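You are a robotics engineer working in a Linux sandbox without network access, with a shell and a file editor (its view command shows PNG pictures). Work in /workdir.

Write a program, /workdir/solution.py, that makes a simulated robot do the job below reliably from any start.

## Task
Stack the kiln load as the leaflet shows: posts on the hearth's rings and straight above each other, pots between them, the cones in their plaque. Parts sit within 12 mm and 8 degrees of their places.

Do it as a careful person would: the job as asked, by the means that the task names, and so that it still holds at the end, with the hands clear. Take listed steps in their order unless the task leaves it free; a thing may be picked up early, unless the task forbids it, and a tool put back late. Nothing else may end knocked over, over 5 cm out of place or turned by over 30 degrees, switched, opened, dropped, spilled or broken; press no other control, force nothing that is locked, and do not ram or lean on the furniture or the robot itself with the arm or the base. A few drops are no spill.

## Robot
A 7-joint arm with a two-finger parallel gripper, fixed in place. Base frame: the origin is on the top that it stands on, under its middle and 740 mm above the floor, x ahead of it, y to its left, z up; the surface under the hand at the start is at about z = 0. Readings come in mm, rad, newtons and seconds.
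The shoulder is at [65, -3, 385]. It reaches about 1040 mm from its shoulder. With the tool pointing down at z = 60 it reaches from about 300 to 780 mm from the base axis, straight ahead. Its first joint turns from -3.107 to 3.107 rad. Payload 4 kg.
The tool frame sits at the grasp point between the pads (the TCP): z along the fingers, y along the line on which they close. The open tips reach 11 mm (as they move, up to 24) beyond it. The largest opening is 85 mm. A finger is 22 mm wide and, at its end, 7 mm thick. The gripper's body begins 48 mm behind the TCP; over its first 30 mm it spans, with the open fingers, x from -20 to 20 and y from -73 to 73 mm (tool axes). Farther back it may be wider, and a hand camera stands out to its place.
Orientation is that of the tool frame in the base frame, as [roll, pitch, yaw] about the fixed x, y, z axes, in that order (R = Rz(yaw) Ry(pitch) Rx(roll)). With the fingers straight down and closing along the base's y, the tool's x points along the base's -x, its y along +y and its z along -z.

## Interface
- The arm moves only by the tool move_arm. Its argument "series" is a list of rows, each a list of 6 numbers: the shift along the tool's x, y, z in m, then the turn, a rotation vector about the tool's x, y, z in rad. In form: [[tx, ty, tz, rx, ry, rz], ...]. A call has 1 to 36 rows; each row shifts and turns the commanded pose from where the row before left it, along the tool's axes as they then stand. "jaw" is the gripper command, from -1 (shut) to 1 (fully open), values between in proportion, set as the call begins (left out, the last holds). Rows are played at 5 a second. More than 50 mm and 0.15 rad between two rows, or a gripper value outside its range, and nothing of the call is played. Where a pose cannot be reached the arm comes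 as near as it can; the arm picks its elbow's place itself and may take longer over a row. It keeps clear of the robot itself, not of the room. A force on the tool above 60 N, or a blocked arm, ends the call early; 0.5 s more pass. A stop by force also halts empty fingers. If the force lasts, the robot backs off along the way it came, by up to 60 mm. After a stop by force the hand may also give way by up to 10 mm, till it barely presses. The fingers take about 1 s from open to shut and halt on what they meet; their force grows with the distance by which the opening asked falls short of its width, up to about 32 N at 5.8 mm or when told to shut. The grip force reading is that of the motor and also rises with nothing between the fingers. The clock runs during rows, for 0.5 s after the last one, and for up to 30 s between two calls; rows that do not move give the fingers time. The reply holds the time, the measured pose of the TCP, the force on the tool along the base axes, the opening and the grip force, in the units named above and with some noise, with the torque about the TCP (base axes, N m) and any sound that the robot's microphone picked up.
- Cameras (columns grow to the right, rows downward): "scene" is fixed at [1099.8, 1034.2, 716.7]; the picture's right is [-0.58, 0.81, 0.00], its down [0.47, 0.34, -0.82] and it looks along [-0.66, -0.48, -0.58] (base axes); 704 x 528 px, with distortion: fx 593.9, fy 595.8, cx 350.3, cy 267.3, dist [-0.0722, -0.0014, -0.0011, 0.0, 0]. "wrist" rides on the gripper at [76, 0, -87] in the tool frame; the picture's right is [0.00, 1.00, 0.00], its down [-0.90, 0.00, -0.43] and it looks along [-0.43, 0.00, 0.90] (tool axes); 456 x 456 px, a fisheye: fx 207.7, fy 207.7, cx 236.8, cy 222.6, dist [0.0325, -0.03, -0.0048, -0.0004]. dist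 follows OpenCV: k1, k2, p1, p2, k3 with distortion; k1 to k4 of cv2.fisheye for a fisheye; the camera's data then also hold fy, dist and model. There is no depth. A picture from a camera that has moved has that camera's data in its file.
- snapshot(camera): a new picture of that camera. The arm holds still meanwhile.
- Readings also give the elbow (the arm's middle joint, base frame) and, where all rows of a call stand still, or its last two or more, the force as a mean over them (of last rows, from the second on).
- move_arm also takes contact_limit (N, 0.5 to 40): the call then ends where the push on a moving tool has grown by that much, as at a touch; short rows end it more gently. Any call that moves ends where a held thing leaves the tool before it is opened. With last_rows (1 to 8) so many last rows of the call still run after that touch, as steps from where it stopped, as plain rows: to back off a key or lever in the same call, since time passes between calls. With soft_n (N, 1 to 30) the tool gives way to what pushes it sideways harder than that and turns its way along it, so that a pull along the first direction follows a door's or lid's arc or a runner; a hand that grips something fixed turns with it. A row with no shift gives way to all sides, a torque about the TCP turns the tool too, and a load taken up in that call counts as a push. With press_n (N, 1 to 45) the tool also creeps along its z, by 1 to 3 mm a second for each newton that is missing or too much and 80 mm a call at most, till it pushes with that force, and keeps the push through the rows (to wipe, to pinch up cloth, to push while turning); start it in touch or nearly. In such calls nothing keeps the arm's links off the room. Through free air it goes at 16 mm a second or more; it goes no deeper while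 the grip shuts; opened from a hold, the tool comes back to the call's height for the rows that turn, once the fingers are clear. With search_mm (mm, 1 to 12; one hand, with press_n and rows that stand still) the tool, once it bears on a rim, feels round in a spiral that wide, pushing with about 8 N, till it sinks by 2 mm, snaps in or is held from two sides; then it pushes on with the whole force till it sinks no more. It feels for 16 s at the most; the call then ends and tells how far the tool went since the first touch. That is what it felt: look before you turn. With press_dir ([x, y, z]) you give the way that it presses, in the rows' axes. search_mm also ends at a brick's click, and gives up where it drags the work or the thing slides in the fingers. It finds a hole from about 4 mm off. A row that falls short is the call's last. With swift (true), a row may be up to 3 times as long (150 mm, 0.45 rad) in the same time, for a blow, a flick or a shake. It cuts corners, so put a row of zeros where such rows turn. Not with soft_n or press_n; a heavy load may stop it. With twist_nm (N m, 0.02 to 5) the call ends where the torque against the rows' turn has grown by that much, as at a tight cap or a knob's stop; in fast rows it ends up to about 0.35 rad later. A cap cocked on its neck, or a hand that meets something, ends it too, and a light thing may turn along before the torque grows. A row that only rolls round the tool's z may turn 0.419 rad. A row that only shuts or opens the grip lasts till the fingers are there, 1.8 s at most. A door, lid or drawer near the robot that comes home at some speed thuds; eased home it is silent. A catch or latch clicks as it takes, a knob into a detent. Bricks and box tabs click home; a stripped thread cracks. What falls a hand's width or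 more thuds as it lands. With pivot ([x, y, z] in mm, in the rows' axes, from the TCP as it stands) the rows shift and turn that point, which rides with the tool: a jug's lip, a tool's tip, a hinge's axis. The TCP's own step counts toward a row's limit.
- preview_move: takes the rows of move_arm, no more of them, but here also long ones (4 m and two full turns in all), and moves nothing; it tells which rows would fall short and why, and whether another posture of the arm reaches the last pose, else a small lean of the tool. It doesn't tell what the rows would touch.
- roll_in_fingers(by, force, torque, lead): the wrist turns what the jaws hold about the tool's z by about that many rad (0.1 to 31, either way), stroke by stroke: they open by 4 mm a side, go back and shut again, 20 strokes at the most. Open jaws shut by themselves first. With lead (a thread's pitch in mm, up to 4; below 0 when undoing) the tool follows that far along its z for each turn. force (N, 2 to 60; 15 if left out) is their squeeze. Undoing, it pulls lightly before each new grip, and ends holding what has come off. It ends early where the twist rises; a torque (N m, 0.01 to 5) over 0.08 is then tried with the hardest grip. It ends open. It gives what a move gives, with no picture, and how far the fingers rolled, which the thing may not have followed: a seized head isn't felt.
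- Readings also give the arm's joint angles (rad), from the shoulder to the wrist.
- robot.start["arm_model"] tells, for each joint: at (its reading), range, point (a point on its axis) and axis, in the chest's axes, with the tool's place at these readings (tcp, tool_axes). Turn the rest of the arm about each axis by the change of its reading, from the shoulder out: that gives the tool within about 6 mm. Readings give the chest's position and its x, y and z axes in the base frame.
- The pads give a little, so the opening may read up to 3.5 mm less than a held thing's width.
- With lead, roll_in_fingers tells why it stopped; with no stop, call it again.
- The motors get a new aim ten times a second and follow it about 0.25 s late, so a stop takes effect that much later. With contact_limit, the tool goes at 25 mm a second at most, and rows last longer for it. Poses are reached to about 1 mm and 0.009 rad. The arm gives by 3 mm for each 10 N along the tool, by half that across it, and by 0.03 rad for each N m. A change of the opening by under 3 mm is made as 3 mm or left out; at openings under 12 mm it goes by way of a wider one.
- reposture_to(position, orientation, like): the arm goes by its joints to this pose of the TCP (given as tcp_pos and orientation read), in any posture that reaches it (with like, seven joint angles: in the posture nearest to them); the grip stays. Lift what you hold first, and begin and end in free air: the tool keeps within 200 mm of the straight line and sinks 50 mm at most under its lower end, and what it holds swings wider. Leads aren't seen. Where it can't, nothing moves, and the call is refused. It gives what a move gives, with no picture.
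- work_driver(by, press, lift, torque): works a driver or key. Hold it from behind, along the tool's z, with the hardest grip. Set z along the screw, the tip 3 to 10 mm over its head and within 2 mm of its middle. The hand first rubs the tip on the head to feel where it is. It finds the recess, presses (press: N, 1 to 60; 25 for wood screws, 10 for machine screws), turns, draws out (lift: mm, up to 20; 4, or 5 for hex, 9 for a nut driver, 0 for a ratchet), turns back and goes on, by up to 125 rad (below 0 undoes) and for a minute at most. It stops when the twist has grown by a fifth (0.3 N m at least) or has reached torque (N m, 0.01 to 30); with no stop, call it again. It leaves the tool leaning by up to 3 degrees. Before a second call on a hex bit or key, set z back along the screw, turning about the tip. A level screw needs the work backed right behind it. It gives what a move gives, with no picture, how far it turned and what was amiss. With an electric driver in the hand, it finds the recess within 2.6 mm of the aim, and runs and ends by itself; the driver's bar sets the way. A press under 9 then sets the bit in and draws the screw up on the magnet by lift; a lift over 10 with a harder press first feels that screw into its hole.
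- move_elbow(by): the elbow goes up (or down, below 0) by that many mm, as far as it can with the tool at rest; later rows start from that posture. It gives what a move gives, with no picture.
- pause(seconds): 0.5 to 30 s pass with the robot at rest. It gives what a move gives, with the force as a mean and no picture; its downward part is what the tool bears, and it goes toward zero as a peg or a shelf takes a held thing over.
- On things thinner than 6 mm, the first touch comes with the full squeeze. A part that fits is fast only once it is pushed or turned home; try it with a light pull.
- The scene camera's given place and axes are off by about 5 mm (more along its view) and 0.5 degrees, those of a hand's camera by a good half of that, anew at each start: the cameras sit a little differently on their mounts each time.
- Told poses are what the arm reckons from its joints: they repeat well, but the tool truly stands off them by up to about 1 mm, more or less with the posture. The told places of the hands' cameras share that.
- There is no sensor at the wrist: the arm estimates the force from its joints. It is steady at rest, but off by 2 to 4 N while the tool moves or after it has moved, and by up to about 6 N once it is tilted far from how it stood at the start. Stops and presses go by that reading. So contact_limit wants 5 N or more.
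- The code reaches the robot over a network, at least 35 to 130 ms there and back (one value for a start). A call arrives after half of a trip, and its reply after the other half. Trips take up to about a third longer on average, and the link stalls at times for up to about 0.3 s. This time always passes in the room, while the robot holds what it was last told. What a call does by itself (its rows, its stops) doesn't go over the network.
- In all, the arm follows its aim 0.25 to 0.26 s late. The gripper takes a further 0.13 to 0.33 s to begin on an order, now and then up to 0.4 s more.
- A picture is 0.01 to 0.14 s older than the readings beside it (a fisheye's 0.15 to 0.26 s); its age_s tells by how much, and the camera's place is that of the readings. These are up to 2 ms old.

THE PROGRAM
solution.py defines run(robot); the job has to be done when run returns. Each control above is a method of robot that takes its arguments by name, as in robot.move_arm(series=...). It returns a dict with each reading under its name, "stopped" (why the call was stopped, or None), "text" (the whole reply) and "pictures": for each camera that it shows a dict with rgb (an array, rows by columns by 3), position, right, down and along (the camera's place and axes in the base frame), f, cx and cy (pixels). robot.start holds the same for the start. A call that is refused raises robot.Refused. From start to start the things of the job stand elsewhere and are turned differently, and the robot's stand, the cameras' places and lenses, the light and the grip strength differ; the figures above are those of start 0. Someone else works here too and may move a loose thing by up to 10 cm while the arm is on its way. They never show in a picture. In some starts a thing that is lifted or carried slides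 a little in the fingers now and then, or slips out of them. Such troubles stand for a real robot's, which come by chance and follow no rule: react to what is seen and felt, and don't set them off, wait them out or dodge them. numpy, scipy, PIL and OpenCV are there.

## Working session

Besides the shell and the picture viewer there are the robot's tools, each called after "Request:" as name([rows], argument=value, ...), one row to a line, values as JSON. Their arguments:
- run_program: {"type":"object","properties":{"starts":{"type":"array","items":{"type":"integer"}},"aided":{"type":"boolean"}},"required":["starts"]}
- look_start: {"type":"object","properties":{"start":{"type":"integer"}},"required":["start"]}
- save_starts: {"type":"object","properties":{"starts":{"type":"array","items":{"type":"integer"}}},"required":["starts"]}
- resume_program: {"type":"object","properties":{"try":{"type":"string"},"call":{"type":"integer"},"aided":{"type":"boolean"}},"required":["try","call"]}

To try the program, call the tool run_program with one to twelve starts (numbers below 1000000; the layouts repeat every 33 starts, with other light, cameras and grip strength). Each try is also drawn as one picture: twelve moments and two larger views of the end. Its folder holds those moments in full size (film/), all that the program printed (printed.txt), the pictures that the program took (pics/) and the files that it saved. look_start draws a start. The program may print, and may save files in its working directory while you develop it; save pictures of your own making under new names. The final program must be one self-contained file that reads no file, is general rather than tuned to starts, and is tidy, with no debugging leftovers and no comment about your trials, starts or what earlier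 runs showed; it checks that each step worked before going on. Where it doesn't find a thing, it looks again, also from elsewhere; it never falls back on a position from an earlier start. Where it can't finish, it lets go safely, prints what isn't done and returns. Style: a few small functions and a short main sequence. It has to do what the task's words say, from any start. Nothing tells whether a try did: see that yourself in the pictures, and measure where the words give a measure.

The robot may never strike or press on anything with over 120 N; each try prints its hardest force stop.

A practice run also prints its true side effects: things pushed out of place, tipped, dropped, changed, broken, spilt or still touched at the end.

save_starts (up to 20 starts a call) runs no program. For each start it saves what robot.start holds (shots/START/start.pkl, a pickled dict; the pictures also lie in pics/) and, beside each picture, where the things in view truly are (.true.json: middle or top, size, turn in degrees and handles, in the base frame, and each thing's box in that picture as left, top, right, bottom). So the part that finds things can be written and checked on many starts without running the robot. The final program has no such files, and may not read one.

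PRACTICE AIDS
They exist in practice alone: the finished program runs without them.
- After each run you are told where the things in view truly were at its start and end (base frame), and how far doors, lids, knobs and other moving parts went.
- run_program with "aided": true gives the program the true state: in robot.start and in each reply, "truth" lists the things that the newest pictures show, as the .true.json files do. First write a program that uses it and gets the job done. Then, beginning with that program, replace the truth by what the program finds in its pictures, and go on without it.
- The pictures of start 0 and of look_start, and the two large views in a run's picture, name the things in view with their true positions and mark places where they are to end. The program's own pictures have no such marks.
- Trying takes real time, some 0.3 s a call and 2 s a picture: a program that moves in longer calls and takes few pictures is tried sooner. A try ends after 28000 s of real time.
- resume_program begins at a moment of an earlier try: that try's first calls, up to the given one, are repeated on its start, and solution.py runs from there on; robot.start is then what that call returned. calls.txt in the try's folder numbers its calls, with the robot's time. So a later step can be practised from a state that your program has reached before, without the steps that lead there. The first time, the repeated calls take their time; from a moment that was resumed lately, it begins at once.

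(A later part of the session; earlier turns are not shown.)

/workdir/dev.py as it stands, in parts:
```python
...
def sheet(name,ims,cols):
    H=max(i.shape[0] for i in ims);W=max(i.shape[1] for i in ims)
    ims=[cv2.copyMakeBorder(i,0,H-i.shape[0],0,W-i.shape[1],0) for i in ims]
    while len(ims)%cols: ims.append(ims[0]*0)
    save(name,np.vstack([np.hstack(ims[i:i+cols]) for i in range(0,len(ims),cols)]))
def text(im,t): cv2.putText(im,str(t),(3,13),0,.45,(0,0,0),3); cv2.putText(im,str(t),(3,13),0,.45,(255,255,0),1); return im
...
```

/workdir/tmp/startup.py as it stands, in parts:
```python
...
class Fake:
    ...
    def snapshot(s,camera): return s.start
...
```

Request:
run_program(starts=[2058,2059,2060,2061,2062,2063,2064,2065,2066,2067,2068,2069])

```text
start 2058: the program ran to its end; ended at 763 s after 409 calls; force stops 0; side effects: none; picture: runs/034_start2058/film.png
truly, at the start (base frame, mm): tall kiln post middle [598.0, 325.0, 42.0], turned -180.0 degrees; sake cup middle [665.0, 306.0, 35.0], turned 127.0 degrees; tall kiln post middle [598.0, 400.0, 42.0], turned -180.0 degrees; sake cup middle [656.0, 389.0, 35.0], turned 67.0 degrees; tall kiln post middle [606.0, 483.0, 42.0], turned 143.0 degrees; sake cup middle [663.0, 489.0, 35.0], turned -180.0 degrees; round kiln shelf middle [800.0, 380.0, 56.0], turned -180.0 degrees; short kiln post middle [302.0, 325.0, 32.0], turned 180.0 degrees; sauce dish middle [237.0, 325.0, 26.0], turned -180.0 degrees; short kiln post middle [302.0, 400.0, 32.0], turned 180.0 degrees; sauce dish middle [184.0, 604.0, 26.0], turned -160.0 degrees; short kiln post middle [287.0, 490.0, 32.0], turned -130.0 degrees; sauce dish middle [389.0, 585.0, 26.0], turned -36.0 degrees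; round kiln shelf middle [100.0, 380.0, 56.0], turned -180.0 degrees; bud vase middle [627.0, 569.0, 43.0], turned -66.0 degrees; bud vase middle [835.0, 602.0, 43.0], turned 2.0 degrees
truly, at the end (base frame, mm): tall kiln post middle [508.0, 435.0, 78.0], turned -165.0 degrees; sake cup middle [404.0, 374.0, 71.0], turned 8.0 degrees; tall kiln post middle [392.0, 435.0, 78.0], turned 158.0 degrees; round kiln shelf middle [450.0, 402.0, 112.0], turned -163.0 degrees; short kiln post middle [393.0, 435.0, 136.0], turned 150.0 degrees; sauce dish middle [403.0, 376.0, 130.0], turned 170.0 degrees; round kiln shelf middle [450.0, 401.0, 160.0], turned 23.0 degrees; bud vase middle [494.0, 375.0, 195.0], turned -82.0 degrees; bud vase middle [404.0, 375.0, 195.0], turned 77.0 degrees; cone plaque middle [450.0, 444.0, 172.0], turned 180.0 degrees; yellow witness cone middle [485.0, 447.0, 204.0], turned -179.0 degrees; orange witness cone middle [450.0, 447.0, 204.0], turned 179.0 degrees; purple witness cone middle [414.0, 447.0, 204.0], turned -180.0 degrees; kiln hearth middle [450.0, 400.0, 30.0], turned -180.0 degrees; kiln ware board middle [450.0, 450.0, 26.0], turned -180.0 degrees; kiln leaflet middle [436.0, 147.0, 133.0], turned 177.0 degrees
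The kiln load is stacked.

start 2059: the program ran to its end; ended at 764 s after 407 calls; force stops 0; side effects: none; picture: runs/034_start2059/film.png
truly, at the start (base frame, mm): tall kiln post middle [548.0, 325.0, 42.0], turned -180.0 degrees; sake cup middle [613.0, 325.0, 35.0], turned 180.0 degrees; tall kiln post middle [536.0, 391.0, 42.0], turned -62.0 degrees; sake cup middle [621.0, 411.0, 35.0], turned -102.0 degrees; tall kiln post middle [548.0, 475.0, 42.0], turned -180.0 degrees; sake cup middle [616.0, 518.0, 35.0], turned -87.0 degrees; round kiln shelf middle [750.0, 380.0, 56.0], turned -180.0 degrees; short kiln post middle [242.0, 344.0, 32.0], turned 97.0 degrees; sauce dish middle [170.0, 318.0, 26.0], turned 42.0 degrees; short kiln post middle [252.0, 400.0, 32.0], turned 180.0 degrees; sauce dish middle [187.0, 407.0, 26.0], turned -180.0 degrees; short kiln post middle [252.0, 475.0, 32.0], turned 180.0 degrees; sauce dish middle [187.0, 489.0, 26.0], turned -180.0 degrees; round kiln shelf middle [50.0, 380.0, 56.0], turned -180.0 degrees; bud vase middle [606.0, 583.0, 43.0], turned 164.0 degrees; bud vase middle [756.0, 609.0, 43.0], turned -95.0 degrees
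truly, at the end (base frame, mm): sake cup middle [355.0, 375.0, 71.0], turned -165.0 degrees; tall kiln post middle [343.0, 436.0, 78.0], turned -47.0 degrees; round kiln shelf middle [400.0, 401.0, 112.0], turned 89.0 degrees; short kiln post middle [342.0, 437.0, 136.0], turned 82.0 degrees; sauce dish middle [354.0, 376.0, 130.0], turned 154.0 degrees; round kiln shelf middle [398.0, 404.0, 160.0], turned 15.0 degrees; bud vase middle [445.0, 373.0, 195.0], turned 179.0 degrees; bud vase middle [355.0, 377.0, 195.0], turned -4.0 degrees; cone plaque middle [400.0, 447.0, 172.0], turned 179.0 degrees; yellow witness cone middle [436.0, 451.0, 204.0], turned 180.0 degrees; orange witness cone middle [400.0, 452.0, 204.0], turned 180.0 degrees; purple witness cone middle [365.0, 452.0, 204.0], turned 180.0 degrees; kiln hearth middle [400.0, 400.0, 30.0], turned -180.0 degrees; kiln ware board middle [400.0, 450.0, 26.0], turned 180.0 degrees; kiln leaflet middle [458.0, 112.0, 133.0], turned -165.0 degrees
The kiln load is stacked.

start 2060: the program ran to its end; ended at 786 s after 425 calls; force stops 0; side effects: none; picture: runs/034_start2060/film.png
truly, at the start (base frame, mm): tall kiln post middle [539.0, 319.0, 42.0], turned 6.0 degrees; sake cup middle [609.0, 305.0, 35.0], turned 89.0 degrees; tall kiln post middle [548.0, 400.0, 42.0], turned -180.0 degrees; sake cup middle [613.0, 407.0, 35.0], turned 180.0 degrees; tall kiln post middle [548.0, 475.0, 42.0], turned -180.0 degrees; sake cup middle [613.0, 489.0, 35.0], turned -180.0 degrees; round kiln shelf middle [750.0, 380.0, 56.0], turned -180.0 degrees; short kiln post middle [252.0, 325.0, 32.0], turned 180.0 degrees; sauce dish middle [142.0, 273.0, 20.0], turned -81.0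 degrees; short kiln post middle [252.0, 400.0, 32.0], turned 180.0 degrees; sauce dish middle [187.0, 407.0, 26.0], turned -180.0 degrees; short kiln post middle [242.0, 468.0, 32.0], turned 102.0 degrees; sauce dish middle [187.0, 489.0, 26.0], turned -180.0 degrees; round kiln shelf middle [50.0, 380.0, 56.0], turned -180.0 degrees; bud vase middle [634.0, 568.0, 43.0], turned -65.0 degrees; bud vase middle [748.0, 560.0, 43.0], turned 159.0 degrees
truly, at the end (base frame, mm): sake cup middle [355.0, 374.0, 71.0], turned 104.0 degrees; tall kiln post middle [344.0, 434.0, 78.0], turned -165.0 degrees; round kiln shelf middle [402.0, 402.0, 112.0], turned 89.0 degrees; short kiln post middle [344.0, 434.0, 136.0], turned 149.0 degrees; sauce dish middle [355.0, 375.0, 130.0], turned 150.0 degrees; round kiln shelf middle [401.0, 402.0, 160.0], turned 17.0 degrees; bud vase middle [446.0, 374.0, 195.0], turned -50.0 degrees; bud vase middle [355.0, 374.0, 195.0], turned -126.0 degrees; cone plaque middle [400.0, 444.0, 172.0], turned -180.0 degrees; yellow witness cone middle [437.0, 449.0, 204.0], turned -180.0 degrees; orange witness cone middle [399.0, 448.0, 204.0], turned 180.0 degrees; purple witness cone middle [363.0, 447.0, 204.0], turned -180.0 degrees; kiln hearth middle [400.0, 400.0, 30.0], turned -180.0 degrees; kiln ware board middle [400.0, 450.0, 26.0], turned 180.0 degrees; kiln leaflet middle [448.0, 113.0, 133.0], turned -174.0 degrees
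The kiln load is stacked.

start 2061: the program ran to its end; ended at 861 s after 470 calls; force stops 0; side effects: none; picture: runs/034_start2061/film.png
truly, at the start (base frame, mm): tall kiln post middle [582.0, -264.0, 42.0], turned 135.0 degrees; sake cup middle [618.0, -309.0, 35.0], turned 17.0 degrees; tall kiln post middle [635.0, -210.0, 42.0], turned 135.0 degrees; sake cup middle [686.0, -251.0, 35.0], turned 135.0 degrees; tall kiln post middle [702.0, -144.0, 42.0], turned -96.0 degrees; sake cup middle [744.0, -193.0, 35.0], turned 135.0 degrees; round kiln shelf middle [764.0, -367.0, 56.0], turned 135.0 degrees; short kiln post middle [373.0, -54.0, 32.0], turned 135.0 degrees; sauce dish middle [374.0, 43.0, 26.0], turned 12.0 degrees; short kiln post middle [426.0, -1.0, 32.0], turned 135.0 degrees; sauce dish middle [389.0, 306.0, 26.0], turned 135.0 degrees; short kiln post middle [479.0, 52.0, 32.0], turned 135.0 degrees; sauce dish middle [443.0, 108.0, 26.0], turned 135.0 degrees; round kiln shelf middle [269.0, 127.0, 56.0], turned 135.0 degrees; bud vase middle [810.0, -121.0, 43.0], turned 37.0 degrees; bud vase middle [897.0, -232.0, 43.0], turned 42.0 degrees
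truly, at the end (base frame, mm): tall kiln post middle [514.0, -41.0, 78.0], turned 150.0 degrees; sake cup middle [568.0, -69.0, 71.0], turned 31.0 degrees; sake cup middle [481.0, -92.0, 71.0], turned 135.0 degrees; round kiln shelf middle [533.0, -108.0, 112.0], turned 105.0 degrees; short kiln post middle [515.0, -42.0, 136.0], turned 120.0 degrees; sauce dish middle [569.0, -70.0, 130.0], turned 75.0 degrees; sauce dish middle [481.0, -91.0, 130.0], turned 105.0 degrees; round kiln shelf middle [532.0, -104.0, 160.0], turned -33.0 degrees; bud vase middle [543.0, -157.0, 195.0], turned 30.0 degrees; bud vase middle [481.0, -94.0, 195.0], turned 117.0 degrees; cone plaque middle [561.0, -76.0, 172.0], turned 135.0 degrees; yellow witness cone middle [588.0, -100.0, 204.0], turned 135.0 degrees; orange witness cone middle [559.0, -76.0, 204.0], turned -105.0 degrees; purple witness cone middle [539.0, -49.0, 204.0], turned 135.0 degrees; kiln hearth middle [530.0, -106.0, 30.0], turned 135.0 degrees; kiln ware board middle [566.0, -70.0, 26.0], turned 135.0 degrees
Looking again: stopped in row 5: the held thing left the tool; the commanded pose is now the measured one.
Looking again: stopped in row 5: the held thing left the tool; the commanded pose is now the measured one.
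The kiln load is stacked.

start 2062: the program ran to its end; ended at 831 s after 440 calls; force stops 0; side effects: none; picture: runs/034_start2062/film.png
truly, at the start (base frame, mm): tall kiln post middle [594.0, 342.0, 42.0], turned -134.0 degrees; sake cup middle [663.0, 325.0, 35.0], turned 180.0 degrees; tall kiln post middle [598.0, 400.0, 42.0], turned 180.0 degrees; sake cup middle [663.0, 407.0, 35.0], turned 180.0 degrees; tall kiln post middle [598.0, 475.0, 42.0], turned 180.0 degrees; sake cup middle [663.0, 489.0, 35.0], turned 180.0 degrees; round kiln shelf middle [800.0, 380.0, 56.0], turned 180.0 degrees; short kiln post middle [302.0, 325.0, 32.0], turned 180.0 degrees; sauce dish middle [181.0, 274.0, 21.0], turned -174.0 degrees; short kiln post middle [302.0, 400.0, 32.0], turned 180.0 degrees; sauce dish middle [234.0, 493.0, 26.0], turned -1.0 degrees; short kiln post middle [289.0, 494.0, 32.0], turned 33.0 degrees; sauce dish middle [121.0, 609.0, 26.0], turned 2.0 degrees; round kiln shelf middle [100.0, 380.0, 56.0], turned 180.0 degrees; bud vase middle [665.0, 583.0, 43.0], turned -120.0 degrees; bud vase middle [532.0, 584.0, 43.0], turned 12.0 degrees
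truly, at the end (base frame, mm): sake cup middle [405.0, 373.0, 71.0], turned 120.0 degrees; tall kiln post middle [393.0, 433.0, 78.0], turned -180.0 degrees; round kiln shelf middle [448.0, 400.0, 112.0], turned -163.0 degrees; short kiln post middle [393.0, 435.0, 136.0], turned 150.0 degrees; sauce dish middle [404.0, 374.0, 130.0], turned -58.0 degrees; round kiln shelf middle [450.0, 400.0, 160.0], turned 24.0 degrees; bud vase middle [405.0, 373.0, 195.0], turned -76.0 degrees; bud vase middle [495.0, 374.0, 195.0], turned -3.0 degrees; cone plaque middle [449.0, 443.0, 172.0], turned -180.0 degrees; yellow witness cone middle [485.0, 445.0, 204.0], turned -180.0 degrees; orange witness cone middle [448.0, 446.0, 204.0], turned -180.0 degrees; purple witness cone middle [412.0, 446.0, 204.0], turned 180.0 degrees; kiln hearth middle [450.0, 400.0, 30.0], turned -180.0 degrees; kiln ware board middle [450.0, 450.0, 26.0], turned -180.0 degrees; kiln leaflet middle [495.0, 157.0, 133.0], turned -177.0 degrees
Looking again: the dish is not where it was.
The kiln load is stacked.

start 2063: the program ran to its end; ended at 776 s after 427 calls; force stops 0; side effects: none; picture: runs/034_start2063/film.png
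truly, at the start (base frame, mm): tall kiln post middle [593.0, 308.0, 42.0], turned -59.0 degrees; sake cup middle [663.0, 325.0, 35.0], turned -180.0 degrees; tall kiln post middle [602.0, 420.0, 42.0], turned 118.0 degrees; sake cup middle [707.0, 250.0, 23.0], turned -104.0 degrees; tall kiln post middle [598.0, 475.0, 42.0], turned -180.0 degrees; sake cup middle [663.0, 489.0, 35.0], turned -180.0 degrees; round kiln shelf middle [800.0, 380.0, 56.0], turned -180.0 degrees; short kiln post middle [302.0, 325.0, 32.0], turned 180.0 degrees; sauce dish middle [225.0, 351.0, 26.0], turned 115.0 degrees; short kiln post middle [302.0, 400.0, 32.0], turned 180.0 degrees; sauce dish middle [219.0, 482.0, 26.0], turned 106.0 degrees; short kiln post middle [302.0, 475.0, 32.0], turned -180.0 degrees; sauce dish middle [191.0, 605.0, 26.0], turned 97.0 degrees; round kiln shelf middle [100.0, 380.0, 56.0], turned -180.0 degrees; bud vase middle [528.0, 606.0, 43.0], turned -64.0 degrees; bud vase middle [721.0, 597.0, 43.0], turned -54.0 degrees
truly, at the end (base frame, mm): sake cup middle [406.0, 373.0, 71.0], turned -89.0 degrees; tall kiln post middle [394.0, 433.0, 78.0], turned -179.0 degrees; round kiln shelf middle [448.0, 401.0, 112.0], turned -163.0 degrees; short kiln post middle [393.0, 435.0, 136.0], turned 162.0 degrees; sauce dish middle [405.0, 374.0, 130.0], turned 66.0 degrees; round kiln shelf middle [450.0, 401.0, 160.0], turned 24.0 degrees; bud vase middle [497.0, 373.0, 195.0], turned -78.0 degrees; bud vase middle [406.0, 374.0, 195.0], turned 6.0 degrees; cone plaque middle [450.0, 443.0, 172.0], turned -180.0 degrees; yellow witness cone middle [489.0, 443.0, 204.0], turned 61.0 degrees; orange witness cone middle [450.0, 446.0, 204.0],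 turned -180.0 degrees; purple witness cone middle [414.0, 446.0, 204.0], turned 180.0 degrees; kiln hearth middle [450.0, 400.0, 30.0], turned -180.0 degrees; kiln ware board middle [450.0, 450.0, 26.0], turned -180.0 degrees; kiln leaflet middle [435.0, 115.0, 133.0], turned 179.0 degrees
The kiln load is stacked.

start 2064: the program ran to its end; ended at 755 s after 412 calls; force stops 0; side effects: none; picture: runs/034_start2064/film.png
truly, at the start (base frame, mm): tall kiln post middle [602.0, 313.0, 42.0], turned 65.0 degrees; sake cup middle [663.0, 325.0, 35.0], turned -180.0 degrees; tall kiln post middle [598.0, 400.0, 42.0], turned -180.0 degrees; sake cup middle [663.0, 407.0, 35.0], turned -180.0 degrees; tall kiln post middle [598.0, 475.0, 42.0], turned -180.0 degrees; sake cup middle [663.0, 489.0, 35.0], turned -180.0 degrees; round kiln shelf middle [800.0, 380.0, 56.0], turned -180.0 degrees; short kiln post middle [302.0, 325.0, 32.0], turned 180.0 degrees; sauce dish middle [205.0, 294.0, 26.0], turned -81.0 degrees; short kiln post middle [302.0, 400.0, 32.0], turned 180.0 degrees; sauce dish middle [237.0, 407.0, 26.0], turned -180.0 degrees; short kiln post middle [302.0, 475.0, 32.0], turned -180.0 degrees; sauce dish middle [74.0, 629.0, 20.0], turned 55.0 degrees; round kiln shelf middle [100.0, 380.0, 56.0], turned -180.0 degrees; bud vase middle [838.0, 565.0, 43.0], turned -33.0 degrees; bud vase middle [673.0, 578.0, 43.0], turned -172.0 degrees
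truly, at the end (base frame, mm): sake cup middle [405.0, 373.0, 71.0], turned 120.0 degrees; tall kiln post middle [392.0, 434.0, 78.0], turned -180.0 degrees; round kiln shelf middle [448.0, 400.0, 112.0], turned -163.0 degrees; short kiln post middle [393.0, 434.0, 136.0], turned 165.0 degrees; sauce dish middle [402.0, 376.0, 130.0], turned 75.0 degrees; round kiln shelf middle [452.0, 400.0, 160.0], turned 20.0 degrees; bud vase middle [403.0, 375.0, 195.0], turned 58.0 degrees; bud vase middle [494.0, 373.0, 195.0], turned -173.0 degrees; cone plaque middle [451.0, 443.0, 172.0], turned 180.0 degrees; yellow witness cone middle [486.0, 446.0, 204.0], turned -180.0 degrees; orange witness cone middle [450.0, 446.0, 204.0], turned -180.0 degrees; purple witness cone middle [415.0, 447.0, 204.0], turned -180.0 degrees; kiln hearth middle [450.0, 400.0, 30.0], turned -180.0 degrees; kiln ware board middle [450.0, 450.0, 26.0], turned -180.0 degrees; kiln leaflet middle [431.0, 115.0, 133.0], turned -176.0 degrees
The kiln load is stacked.

start 2065: the program ran to its end; ended at 778 s after 406 calls; force stops 0; side effects: none; picture: runs/034_start2065/film.png
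truly, at the start (base frame, mm): tall kiln post middle [598.0, 325.0, 42.0], turned -180.0 degrees; sake cup middle [663.0, 325.0, 35.0], turned 180.0 degrees; tall kiln post middle [598.0, 400.0, 42.0], turned -180.0 degrees; sake cup middle [663.0, 407.0, 35.0], turned -180.0 degrees; tall kiln post middle [598.0, 475.0, 42.0], turned -180.0 degrees; sake cup middle [661.0, 514.0, 35.0], turned 24.0 degrees; round kiln shelf middle [800.0, 380.0, 56.0], turned -180.0 degrees; short kiln post middle [302.0, 325.0, 32.0], turned 180.0 degrees; sauce dish middle [237.0, 325.0, 26.0], turned -180.0 degrees; short kiln post middle [302.0, 400.0, 32.0], turned 180.0 degrees; sauce dish middle [235.0, 448.0, 26.0], turned 152.0 degrees; short kiln post middle [302.0, 475.0, 32.0], turned -180.0 degrees; sauce dish middle [108.0, 613.0, 26.0], turned 13.0 degrees; round kiln shelf middle [100.0, 380.0, 56.0], turned -180.0 degrees; bud vase middle [738.0, 567.0, 43.0], turned 2.0 degrees; bud vase middle [667.0, 599.0, 43.0], turned -139.0 degrees
truly, at the end (base frame, mm): sake cup middle [449.0, 452.0, 71.0], turned -165.0 degrees; sake cup middle [404.0, 372.0, 71.0], turned 120.0 degrees; tall kiln post middle [392.0, 433.0, 78.0], turned -165.0 degrees; round kiln shelf middle [451.0, 400.0, 112.0], turned -163.0 degrees; short kiln post middle [392.0, 433.0, 136.0], turned 150.0 degrees; sauce dish middle [403.0, 374.0, 130.0], turned -31.0 degrees; round kiln shelf middle [449.0, 397.0, 160.0], turned 24.0 degrees; bud vase middle [404.0, 375.0, 195.0], turned 61.0 degrees; bud vase middle [495.0, 373.0, 195.0], turned -139.0 degrees; cone plaque middle [449.0, 442.0, 172.0], turned 180.0 degrees; yellow witness cone middle [484.0, 445.0, 204.0], turned -180.0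 degrees; orange witness cone middle [446.0, 441.0, 204.0], turned -60.0 degrees; purple witness cone middle [413.0, 446.0, 204.0], turned -180.0 degrees; kiln hearth middle [450.0, 400.0, 30.0], turned -180.0 degrees; kiln ware board middle [450.0, 450.0, 26.0], turned -180.0 degrees
The kiln load is stacked.

start 2066: the program ran to its end; ended at 763 s after 408 calls; force stops 0; side effects: none; picture: runs/034_start2066/film.png
truly, at the start (base frame, mm): tall kiln post middle [591.0, 337.0, 42.0], turned 57.0 degrees; sake cup middle [663.0, 325.0, 35.0], turned 180.0 degrees; tall kiln post middle [598.0, 400.0, 42.0], turned -180.0 degrees; sake cup middle [663.0, 407.0, 35.0], turned -180.0 degrees; tall kiln post middle [598.0, 475.0, 42.0], turned -180.0 degrees; sake cup middle [725.0, 517.0, 35.0], turned -79.0 degrees; round kiln shelf middle [800.0, 380.0, 56.0], turned -180.0 degrees; short kiln post middle [302.0, 325.0, 32.0], turned 180.0 degrees; sauce dish middle [229.0, 316.0, 26.0], turned -118.0 degrees; short kiln post middle [305.0, 420.0, 32.0], turned 163.0 degrees; sauce dish middle [234.0, 466.0, 26.0], turned 115.0 degrees; short kiln post middle [302.0, 475.0, 32.0], turned -180.0 degrees; sauce dish middle [138.0, 606.0, 26.0], turned -134.0 degrees; round kiln shelf middle [100.0, 380.0, 56.0], turned -180.0 degrees; bud vase middle [712.0, 612.0, 43.0], turned 83.0 degrees; bud vase middle [592.0, 602.0, 43.0], turned -171.0 degrees
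truly, at the end (base frame, mm): sake cup middle [405.0, 375.0, 71.0], turned 120.0 degrees; tall kiln post middle [393.0, 434.0, 78.0], turned -180.0 degrees; round kiln shelf middle [450.0, 402.0, 112.0], turned -168.0 degrees; short kiln post middle [393.0, 435.0, 136.0], turned 165.0 degrees; sauce dish middle [404.0, 375.0, 130.0], turned -178.0 degrees; round kiln shelf middle [448.0, 402.0, 160.0], turned 23.0 degrees; bud vase middle [404.0, 375.0, 195.0], turned 143.0 degrees; bud vase middle [494.0, 373.0, 195.0], turned 174.0 degrees; cone plaque middle [450.0, 445.0, 172.0], turned -180.0 degrees; yellow witness cone middle [486.0, 449.0, 204.0], turned 180.0 degrees; orange witness cone middle [453.0, 444.0, 204.0], turned 60.0 degrees; purple witness cone middle [411.0, 443.0, 204.0], turned -60.0 degrees; kiln hearth middle [450.0, 400.0, 30.0], turned 180.0 degrees; kiln ware board middle [450.0, 450.0, 26.0], turned -180.0 degrees; kiln leaflet middle [520.0, 121.0, 133.0], turned -177.0 degrees
The kiln load is stacked.

start 2067: the program ran to its end; ended at 753 s after 392 calls; force stops 0; side effects: none; picture: runs/034_start2067/film.png
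truly, at the start (base frame, mm): tall kiln post middle [598.0, 325.0, 42.0], turned -180.0 degrees; sake cup middle [654.0, 308.0, 35.0], turned 0.0 degrees; tall kiln post middle [598.0, 400.0, 42.0], turned -180.0 degrees; sake cup middle [663.0, 407.0, 35.0], turned 180.0 degrees; tall kiln post middle [598.0, 475.0, 42.0], turned -180.0 degrees; sake cup middle [663.0, 489.0, 35.0], turned -180.0 degrees; round kiln shelf middle [800.0, 380.0, 56.0], turned -180.0 degrees; short kiln post middle [302.0, 325.0, 32.0], turned 180.0 degrees; sauce dish middle [237.0, 325.0, 26.0], turned 180.0 degrees; short kiln post middle [312.0, 388.0, 32.0], turned -26.0 degrees; sauce dish middle [217.0, 412.0, 26.0], turned -35.0 degrees; short kiln post middle [308.0, 466.0, 32.0], turned -174.0 degrees; sauce dish middle [101.0, 592.0, 26.0], turned 1.0 degrees; round kiln shelf middle [100.0, 380.0, 56.0], turned -180.0 degrees; bud vase middle [824.0, 514.0, 43.0], turned -154.0 degrees; bud vase middle [654.0, 577.0, 43.0], turned 97.0 degrees
truly, at the end (base frame, mm): tall kiln post middle [508.0, 434.0, 78.0], turned -165.0 degrees; sake cup middle [450.0, 454.0, 71.0], turned 15.0 degrees; sake cup middle [495.0, 374.0, 71.0], turned 175.0 degrees; round kiln shelf middle [448.0, 400.0, 112.0], turned -163.0 degrees; short kiln post middle [391.0, 434.0, 136.0], turned 150.0 degrees; sauce dish middle [429.0, 457.0, 130.0], turned -43.0 degrees; round kiln shelf middle [469.0, 397.0, 160.0], turned 24.0 degrees; bud vase middle [824.0, 514.0, 43.0], turned -154.0 degrees; bud vase middle [654.0, 577.0, 43.0], turned 97.0 degrees; cone plaque middle [285.0, 565.0, 20.0], turned -180.0 degrees; yellow witness cone middle [65.0, 543.0, 42.0], turned -180.0 degrees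; orange witness cone middle [175.0, 543.0, 42.0], turned -180.0 degrees; purple witness cone middle [120.0, 543.0, 42.0], turned -180.0 degrees; kiln hearth middle [450.0, 400.0, 30.0], turned -180.0 degrees; kiln ware board middle [450.0, 450.0, 26.0], turned -180.0 degrees; kiln leaflet middle [480.0, 109.0, 133.0], turned -166.0 degrees
Looking again: the short post is not where it was.
Looking again: the shelf is not where it was put.
Looking again: no shelf was found that can be brought to its place.
Looking again: no shelf was found that can be brought to its place.
Looking again: no shelf was found that can be brought to its place.
Looking again: no shelf was found that can be brought to its place.
Not in place: shelf, vase, vase, plaque, yellow cone, orange cone, purple cone.

start 2068: the program ran to its end; ended at 804 s after 432 calls; force stops 0; side effects: none; picture: runs/034_start2068/film.png
truly, at the start (base frame, mm): tall kiln post middle [598.0, 325.0, 42.0], turned -180.0 degrees; sake cup middle [663.0, 325.0, 35.0], turned 180.0 degrees; tall kiln post middle [598.0, 400.0, 42.0], turned -180.0 degrees; sake cup middle [663.0, 407.0, 35.0], turned -180.0 degrees; tall kiln post middle [598.0, 475.0, 42.0], turned -180.0 degrees; sake cup middle [692.0, 512.0, 35.0], turned 97.0 degrees; round kiln shelf middle [800.0, 380.0, 56.0], turned -180.0 degrees; short kiln post middle [302.0, 325.0, 32.0], turned 180.0 degrees; sauce dish middle [218.0, 294.0, 26.0], turned 3.0 degrees; short kiln post middle [302.0, 400.0, 32.0], turned 180.0 degrees; sauce dish middle [330.0, 629.0, 20.0], turned 172.0 degrees; short kiln post middle [302.0, 475.0, 32.0], turned -180.0 degrees; sauce dish middle [414.0, 596.0, 26.0], turned -22.0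 degrees; round kiln shelf middle [100.0, 380.0, 56.0], turned -180.0 degrees; bud vase middle [688.0, 590.0, 43.0], turned 165.0 degrees; bud vase middle [751.0, 583.0, 43.0], turned -93.0 degrees
truly, at the end (base frame, mm): sake cup middle [405.0, 373.0, 71.0], turned 120.0 degrees; tall kiln post middle [393.0, 431.0, 78.0], turned -176.0 degrees; round kiln shelf middle [448.0, 399.0, 112.0], turned -166.0 degrees; short kiln post middle [393.0, 434.0, 136.0], turned 163.0 degrees; sauce dish middle [404.0, 374.0, 130.0], turned -172.0 degrees; round kiln shelf middle [450.0, 401.0, 160.0], turned 23.0 degrees; bud vase middle [495.0, 373.0, 195.0], turned 179.0 degrees; bud vase middle [404.0, 374.0, 195.0], turned -33.0 degrees; cone plaque middle [449.0, 444.0, 172.0], turned -180.0 degrees; yellow witness cone middle [485.0, 447.0, 204.0], turned 180.0 degrees; orange witness cone middle [450.0, 446.0, 204.0], turned -180.0 degrees; purple witness cone middle [414.0, 446.0, 204.0], turned 180.0 degrees; kiln hearth middle [450.0, 400.0, 30.0], turned -180.0 degrees; kiln ware board middle [450.0, 450.0, 26.0], turned -180.0 degrees; kiln leaflet middle [389.0, 121.0, 133.0], turned 171.0 degrees
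The kiln load is stacked.

start 2069: the program ran to its end; ended at 776 s after 407 calls; force stops 0; side effects: none; picture: runs/034_start2069/film.png
truly, at the start (base frame, mm): tall kiln post middle [598.0, 310.0, 42.0], turned -77.0 degrees; sake cup middle [665.0, 314.0, 35.0], turned 139.0 degrees; tall kiln post middle [598.0, 400.0, 42.0], turned -180.0 degrees; sake cup middle [663.0, 407.0, 35.0], turned -180.0 degrees; tall kiln post middle [598.0, 475.0, 42.0], turned -180.0 degrees; sake cup middle [776.0, 514.0, 35.0], turned -142.0 degrees; round kiln shelf middle [800.0, 380.0, 56.0], turned -180.0 degrees; short kiln post middle [302.0, 325.0, 32.0], turned 180.0 degrees; sauce dish middle [237.0, 325.0, 26.0], turned -180.0 degrees; short kiln post middle [302.0, 400.0, 32.0], turned 180.0 degrees; sauce dish middle [237.0, 407.0, 26.0], turned -180.0 degrees; short kiln post middle [302.0, 475.0, 32.0], turned -180.0 degrees; sauce dish middle [448.0, 584.0, 26.0], turned 79.0 degrees; round kiln shelf middle [100.0, 380.0, 56.0], turned -180.0 degrees; bud vase middle [774.0, 585.0, 43.0], turned -175.0 degrees; bud vase middle [668.0, 593.0, 43.0], turned -48.0 degrees
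truly, at the end (base frame, mm): sake cup middle [404.0, 374.0, 71.0], turned 120.0 degrees; tall kiln post middle [392.0, 434.0, 78.0], turned -180.0 degrees; round kiln shelf middle [451.0, 401.0, 112.0], turned -168.0 degrees; short kiln post middle [393.0, 434.0, 136.0], turned 150.0 degrees; sauce dish middle [405.0, 374.0, 130.0], turned 63.0 degrees; round kiln shelf middle [451.0, 401.0, 160.0], turned 24.0 degrees; bud vase middle [405.0, 376.0, 195.0], turned -101.0 degrees; bud vase middle [494.0, 373.0, 195.0], turned -48.0 degrees; cone plaque middle [452.0, 444.0, 172.0], turned 180.0 degrees; yellow witness cone middle [487.0, 447.0, 204.0], turned 179.0 degrees; orange witness cone middle [452.0, 447.0, 204.0], turned 180.0 degrees; purple witness cone middle [415.0, 448.0, 204.0], turned 179.0 degrees; kiln hearth middle [450.0, 400.0, 30.0], turned -180.0 degrees; kiln ware board middle [450.0, 450.0, 26.0], turned -180.0 degrees; kiln leaflet middle [407.0, 136.0, 133.0], turned -178.0 degrees
The kiln load is stacked.
```

```bash
cd /workdir; ls runs/034_start2067 runs/034_start2067/film; ls runs/034_start2067/pics | grep png | tr '\n' ' '; wc runs/034_start2067/calls.txt; sed -n 283,330p runs/034_start2067/calls.txt | cut -c1-200
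```

```text
runs/034_start2067:
calls.txt
film
film.png
pics
printed.txt
solution.py

runs/034_start2067/film:
00_0s.png
01_30s.png
02_85s.png
03_111s.png
04_144s.png
05_183s.png
06_242s.png
07_304s.png
08_378s.png
09_470s.png
10_616s.png
11_753s.png
000_scene.png 000_wrist.png 009_wrist.png 014_wrist.png 019_wrist.png 024_wrist.png 029_wrist.png 033_wrist.png 047_wrist.png 052_wrist.png 056_wrist.png 069_wrist.png 074_wrist.png 077_wrist.png 091_wrist.png 096_wrist.png 099_wrist.png 112_wrist.png 116_wrist.png 120_wrist.png 133_wrist.png 138_wrist.png 141_wrist.png 153_wrist.png 159_wrist.png 162_wrist.png 180_wrist.png 185_wrist.png 188_wrist.png 200_wrist.png 204_wrist.png 208_wrist.png 213_wrist.png 217_wrist.png 222_wrist.png 226_wrist.png 231_wrist.png 234_wrist.png 246_wrist.png 250_wrist.png 253_wrist.png 265_wrist.png 269_wrist.png 273_wrist.png 285_wrist.png 290_wrist.png 293_wrist.png 305_wrist.png 309_wrist.png 312_wrist.png 324_wrist.png 329_wrist.png 332_wrist.png 353_wrist.png 358_wrist.png 362_wrist.png 366_wrist.png 371_wrist.png 375_wrist.png 379_wrist.png 383_wrist.png 388_wrist.png 392_wrist.png 396_wrist.png 400_wrist.png 405_wrist.png 409_wrist.png 413_wrist.png 417_wrist.png 421_wrist.png 426_wrist.png 430_wrist.png 434_wrist.png 438_wrist.png  392 1568 8579 runs/034_start2067/calls.txt
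283 537.0 s move_arm
284 537.1 s snapshot
285 539.4 s move_arm
286 541.4 s reposture_to
287 544.0 s reposture_to
288 545.2 s move_arm
289 545.3 s snapshot
290 546.7 s move_arm
291 548.3 s move_arm
292 548.4 s snapshot
293 551.5 s move_arm
294 553.1 s move_arm
295 555.1 s move_arm
296 557.0 s move_arm
297 559.2 s reposture_to
298 561.5 s reposture_to
299 564.3 s reposture_to
300 567.1 s reposture_to
301 568.3 s move_arm
302 574.3 s move_arm
303 575.5 s move_arm
304 577.1 s move_arm
305 579.5 s move_arm
306 580.8 s move_arm
307 582.6 s reposture_to
308 584.5 s reposture_to
309 587.3 s reposture_to
310 589.3 s move_arm
311 589.5 s snapshot
312 591.8 s move_arm
313 593.5 s reposture_to
314 595.0 s reposture_to
315 596.2 s move_arm
316 596.3 s snapshot
317 599.2 s reposture_to
318 602.0 s reposture_to
319 603.3 s move_arm
320 603.4 s snapshot
321 606.6 s reposture_to
322 609.8 s reposture_to
323 611.0 s move_arm
324 611.1 s snapshot
325 612.8 s reposture_to
326 614.4 s reposture_to
327 615.6 s move_arm
328 615.8 s snapshot
329 628.2 s reposture_to
330 630.0 s reposture_to
```

View /workdir/runs/034_start2067/film.png

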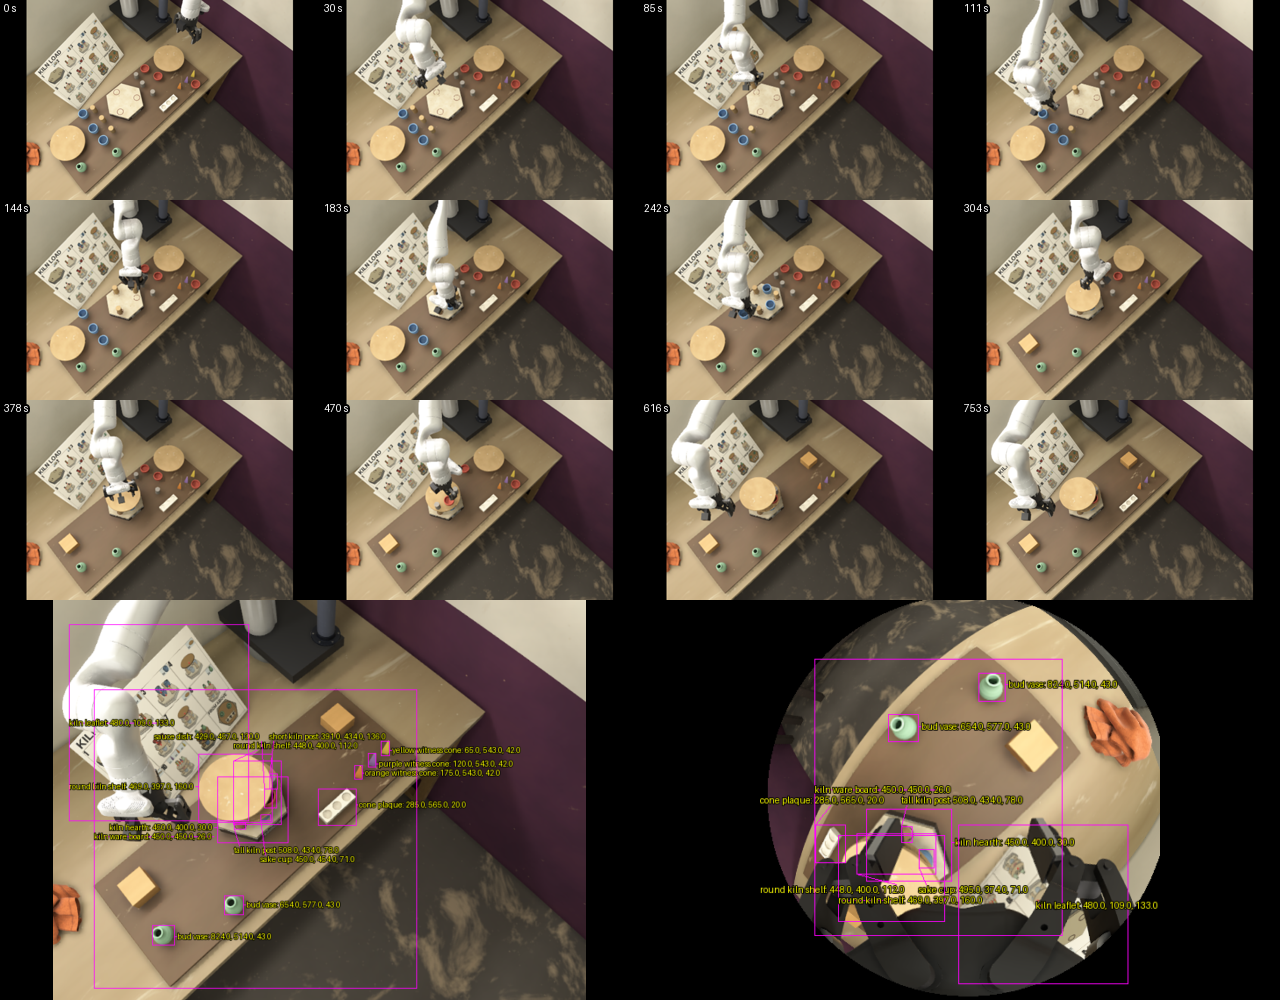

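```bash
cd /workdir && python - <<'EOF'
from dev import *
ims=[text(cv2.imread(f'runs/034_start2067/pics/{n:03d}_wrist.png')[:,:,::-1].copy(),n) for n in (285,305,324,329,332,353)]
sheet('a',ims,3)
EOF
cat runs/034_start2067/printed.txt | head; ls runs/034_start2067/pics | head -5; cat runs/034_start2067/pics/353_wrist.json | head -c 900
```

```text
Looking again: the short post is not where it was.
Looking again: the shelf is not where it was put.
Looking again: no shelf was found that can be brought to its place.
Looking again: no shelf was found that can be brought to its place.
Looking again: no shelf was found that can be brought to its place.
Looking again: no shelf was found that can be brought to its place.
Not in place: shelf, vase, vase, plaque, yellow cone, orange cone, purple cone.
000_scene.json
000_scene.png
000_wrist.json
000_wrist.png
009_wrist.json
{"position": [448.4, 455.5, 358.5], "right": [1.0, 0.0013, -0.0026], "down": [0.0023, -0.9034, 0.429], "along": [-0.0017, -0.429, -0.9034], "f": 207.7, "cx": 236.8, "cy": 222.6, "fy": 207.7, "dist": [0.0325, -0.03, -0.0048, -0.0004], "model": "fisheye", "age_s": 0.24}
```

View /workdir/tmp/a.png

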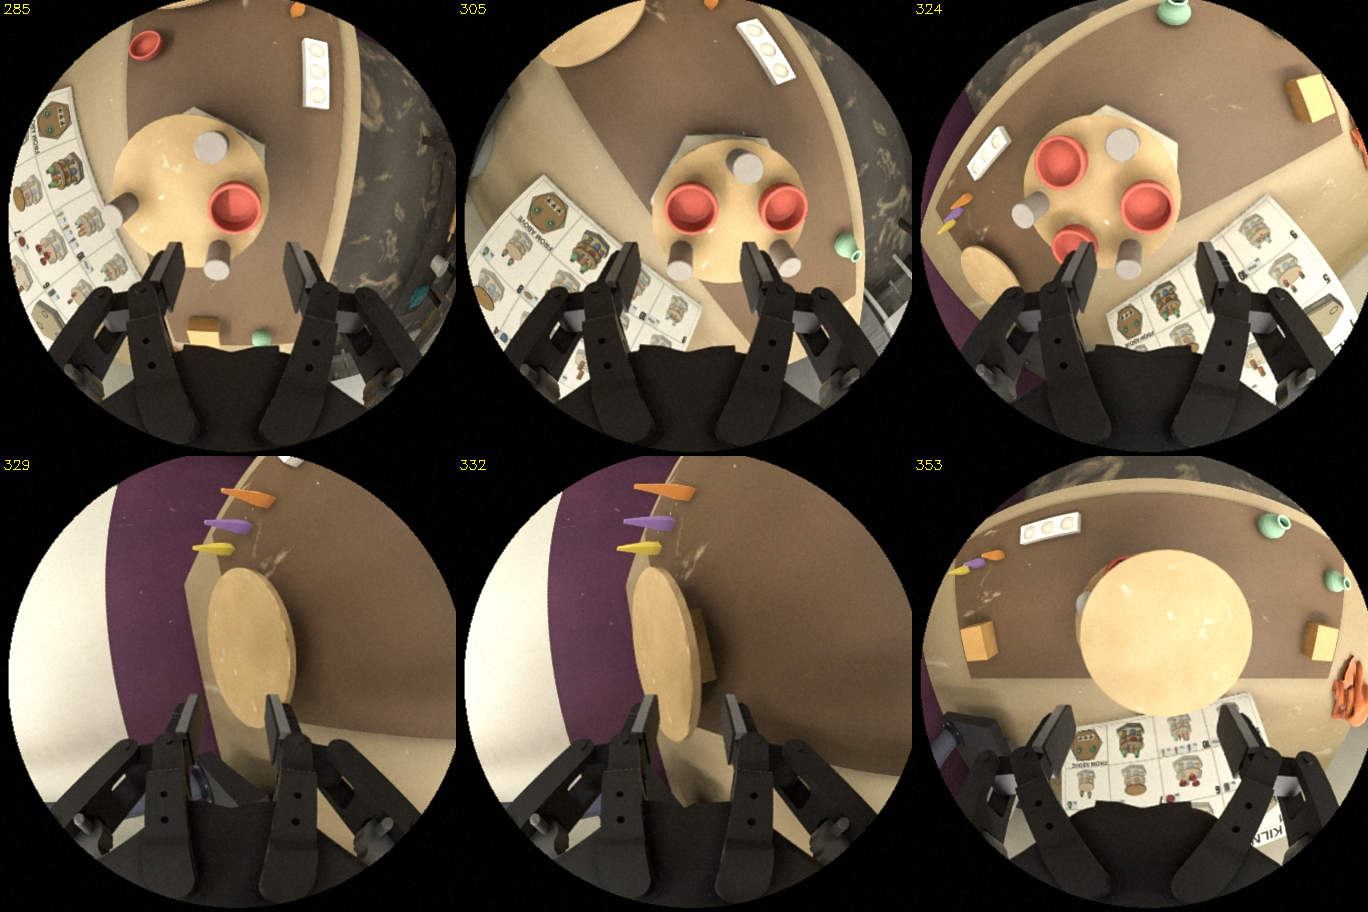

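```bash
cd /workdir && cp solution.py tmp/final_v12.py && cat > solution.py <<'EOF'
def run(robot):
    r = robot.start
    print({k: r.get(k) for k in ('clock', 'tcp_pos', 'orientation', 'ft_force', 'moment', 'gripper_width', 'grip_force', 'stopped')})
    for cam in ('scene', 'wrist'):
        s = robot.snapshot(camera=cam)
        for t in s.get('truth', []):
            if any(w in t['name'] for w in ('shelf', 'dish', 'short')): print(cam, {k: v for k, v in t.items() if k not in ('box', 'size', 'handles')})
EOF
```

```text
(no output)
```

Request:
resume_program(try="034_start2067", call=301, aided=true)

```text
start 2067: the program ran to its end; ended at 569 s after 2 calls; force stops 0; side effects: kiln shelf is still touched; picture: runs/035_start2067/film.png
truly, at the start (base frame, mm): tall kiln post middle [598.0, 325.0, 42.0], turned -180.0 degrees; sake cup middle [654.0, 308.0, 35.0], turned 0.0 degrees; tall kiln post middle [598.0, 400.0, 42.0], turned -180.0 degrees; sake cup middle [663.0, 407.0, 35.0], turned 180.0 degrees; tall kiln post middle [598.0, 475.0, 42.0], turned -180.0 degrees; sake cup middle [663.0, 489.0, 35.0], turned -180.0 degrees; round kiln shelf middle [800.0, 380.0, 56.0], turned -180.0 degrees; short kiln post middle [302.0, 325.0, 32.0], turned 180.0 degrees; sauce dish middle [237.0, 325.0, 26.0], turned 180.0 degrees; short kiln post middle [312.0, 388.0, 32.0], turned -26.0 degrees; sauce dish middle [217.0, 412.0, 26.0], turned -35.0 degrees; short kiln post middle [308.0, 466.0, 32.0], turned -174.0 degrees; sauce dish middle [101.0, 592.0, 26.0], turned 1.0 degrees; round kiln shelf middle [100.0, 380.0, 56.0], turned -180.0 degrees; bud vase middle [824.0, 514.0, 43.0], turned -154.0 degrees; bud vase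 middle [654.0, 577.0, 43.0], turned 97.0 degrees
truly, at the end (base frame, mm): tall kiln post middle [508.0, 435.0, 78.0], turned -165.0 degrees; sake cup middle [450.0, 454.0, 71.0], turned 15.0 degrees; tall kiln post middle [450.0, 335.0, 78.0], turned -180.0 degrees; sake cup middle [403.0, 373.0, 71.0], turned 113.0 degrees; tall kiln post middle [391.0, 433.0, 78.0], turned -166.0 degrees; round kiln shelf middle [448.0, 400.0, 112.0], turned -162.0 degrees; short kiln post middle [391.0, 434.0, 136.0], turned 150.0 degrees; sauce dish middle [404.0, 374.0, 130.0], turned 165.0 degrees; short kiln post middle [466.0, 458.0, 136.0], turned -9.0 degrees; sauce dish middle [429.0, 457.0, 130.0], turned -43.0 degrees; short kiln post middle [449.0, 334.0, 136.0], turned 171.0 degrees; sauce dish middle [472.0, 385.0, 130.0], turned -13.0 degrees; round kiln shelf middle [464.0, 399.0, 165.0], turned 27.0 degrees; bud vase middle [824.0, 514.0, 43.0], turned -154.0 degrees; bud vase middle [654.0, 577.0, 43.0], turned 97.0 degrees; cone plaque middle [285.0, 565.0, 20.0], turned -180.0 degrees
{'clock': 568.3, 'tcp_pos': [364.9, 403.4, 200.8], 'orientation': [-1.642, 0.0, -1.623], 'ft_force': [-0.8, 1.0, -2.2], 'moment': [0.16, -0.28, -0.25], 'gripper_width': 9.2, 'grip_force': 34.1, 'stopped': None}
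scene {'name': 'round kiln shelf', 'centre': [448.0, 400.0, 112.0], 'yaw': -162.0, 'tilt': 0, 'foot_top_z': [108.0, 116.0]}
scene {'name': 'short kiln post', 'centre': [391.0, 434.0, 136.0], 'yaw': 150.0, 'tilt': 0, 'foot_top_z': [116.0, 156.0]}
scene {'name': 'sauce dish', 'centre': [404.0, 374.0, 130.0], 'yaw': 165.0, 'tilt': 0, 'foot_top_z': [116.0, 144.0]}
scene {'name': 'short kiln post', 'centre': [466.0, 458.0, 136.0], 'yaw': -9.0, 'tilt': 0, 'foot_top_z': [116.0, 156.0]}
scene {'name': 'sauce dish', 'centre': [429.0, 457.0, 130.0], 'yaw': -43.0, 'tilt': 0, 'foot_top_z': [116.0, 144.0]}
scene {'name': 'short kiln post', 'centre': [449.0, 334.0, 136.0], 'yaw': 171.0, 'tilt': 0, 'foot_top_z': [116.0, 156.0]}
scene {'name': 'sauce dish', 'centre': [472.0, 385.0, 130.0], 'yaw': -13.0, 'tilt': 0, 'foot_top_z': [116.0, 144.0]}
scene {'name': 'round kiln shelf', 'centre': [464.0, 399.0, 165.0], 'yaw': 27.0, 'tilt': 24, 'foot_top_z': [114.0, 216.0]}
wrist {'name': 'round kiln shelf', 'centre': [448.0, 400.0, 112.0], 'yaw': -162.0, 'tilt': 0, 'foot_top_z': [108.0, 116.0]}
wrist {'name': 'short kiln post', 'centre': [391.0, 434.0, 136.0], 'yaw': 150.0, 'tilt': 0, 'foot_top_z': [116.0, 156.0]}
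wrist {'name': 'sauce dish', 'centre': [404.0, 374.0, 130.0], 'yaw': 165.0, 'tilt': 0, 'foot_top_z': [116.0, 144.0]}
wrist {'name': 'short kiln post', 'centre': [466.0, 458.0, 136.0], 'yaw': -9.0, 'tilt': 0, 'foot_top_z': [116.0, 156.0]}
wrist {'name': 'sauce dish', 'centre': [429.0, 457.0, 130.0], 'yaw': -43.0, 'tilt': 0, 'foot_top_z': [116.0, 144.0]}
wrist {'name': 'short kiln post', 'centre': [449.0, 334.0, 136.0], 'yaw': 171.0, 'tilt': 0, 'foot_top_z': [116.0, 156.0]}
wrist {'name': 'sauce dish', 'centre': [472.0, 385.0, 130.0], 'yaw': -13.0, 'tilt': 0, 'foot_top_z': [116.0, 144.0]}
wrist {'name': 'round kiln shelf', 'centre': [464.0, 399.0, 165.0], 'yaw': 27.0, 'tilt': 24, 'foot_top_z': [114.0, 216.0]}
```

```bash
cd /workdir && cp solution.py tmp/probe.py && cp tmp/final_v12.py solution.py && md5sum solution.py; ls runs/035_start2067/pics; python - <<'EOF'
from dev import *
fs=sorted(glob.glob('runs/035_start2067/pics/*.png'))
print(fs)
sheet('a',[cv2.imread(f)[:,:,::-1].copy() for f in fs[-2:]],2)
EOF
```

```text
779bc1911dad65f3eb5708085a95092d  solution.py
344_scene.json
344_scene.png
345_wrist.json
345_wrist.png
['runs/035_start2067/pics/344_scene.png', 'runs/035_start2067/pics/345_wrist.png']
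```

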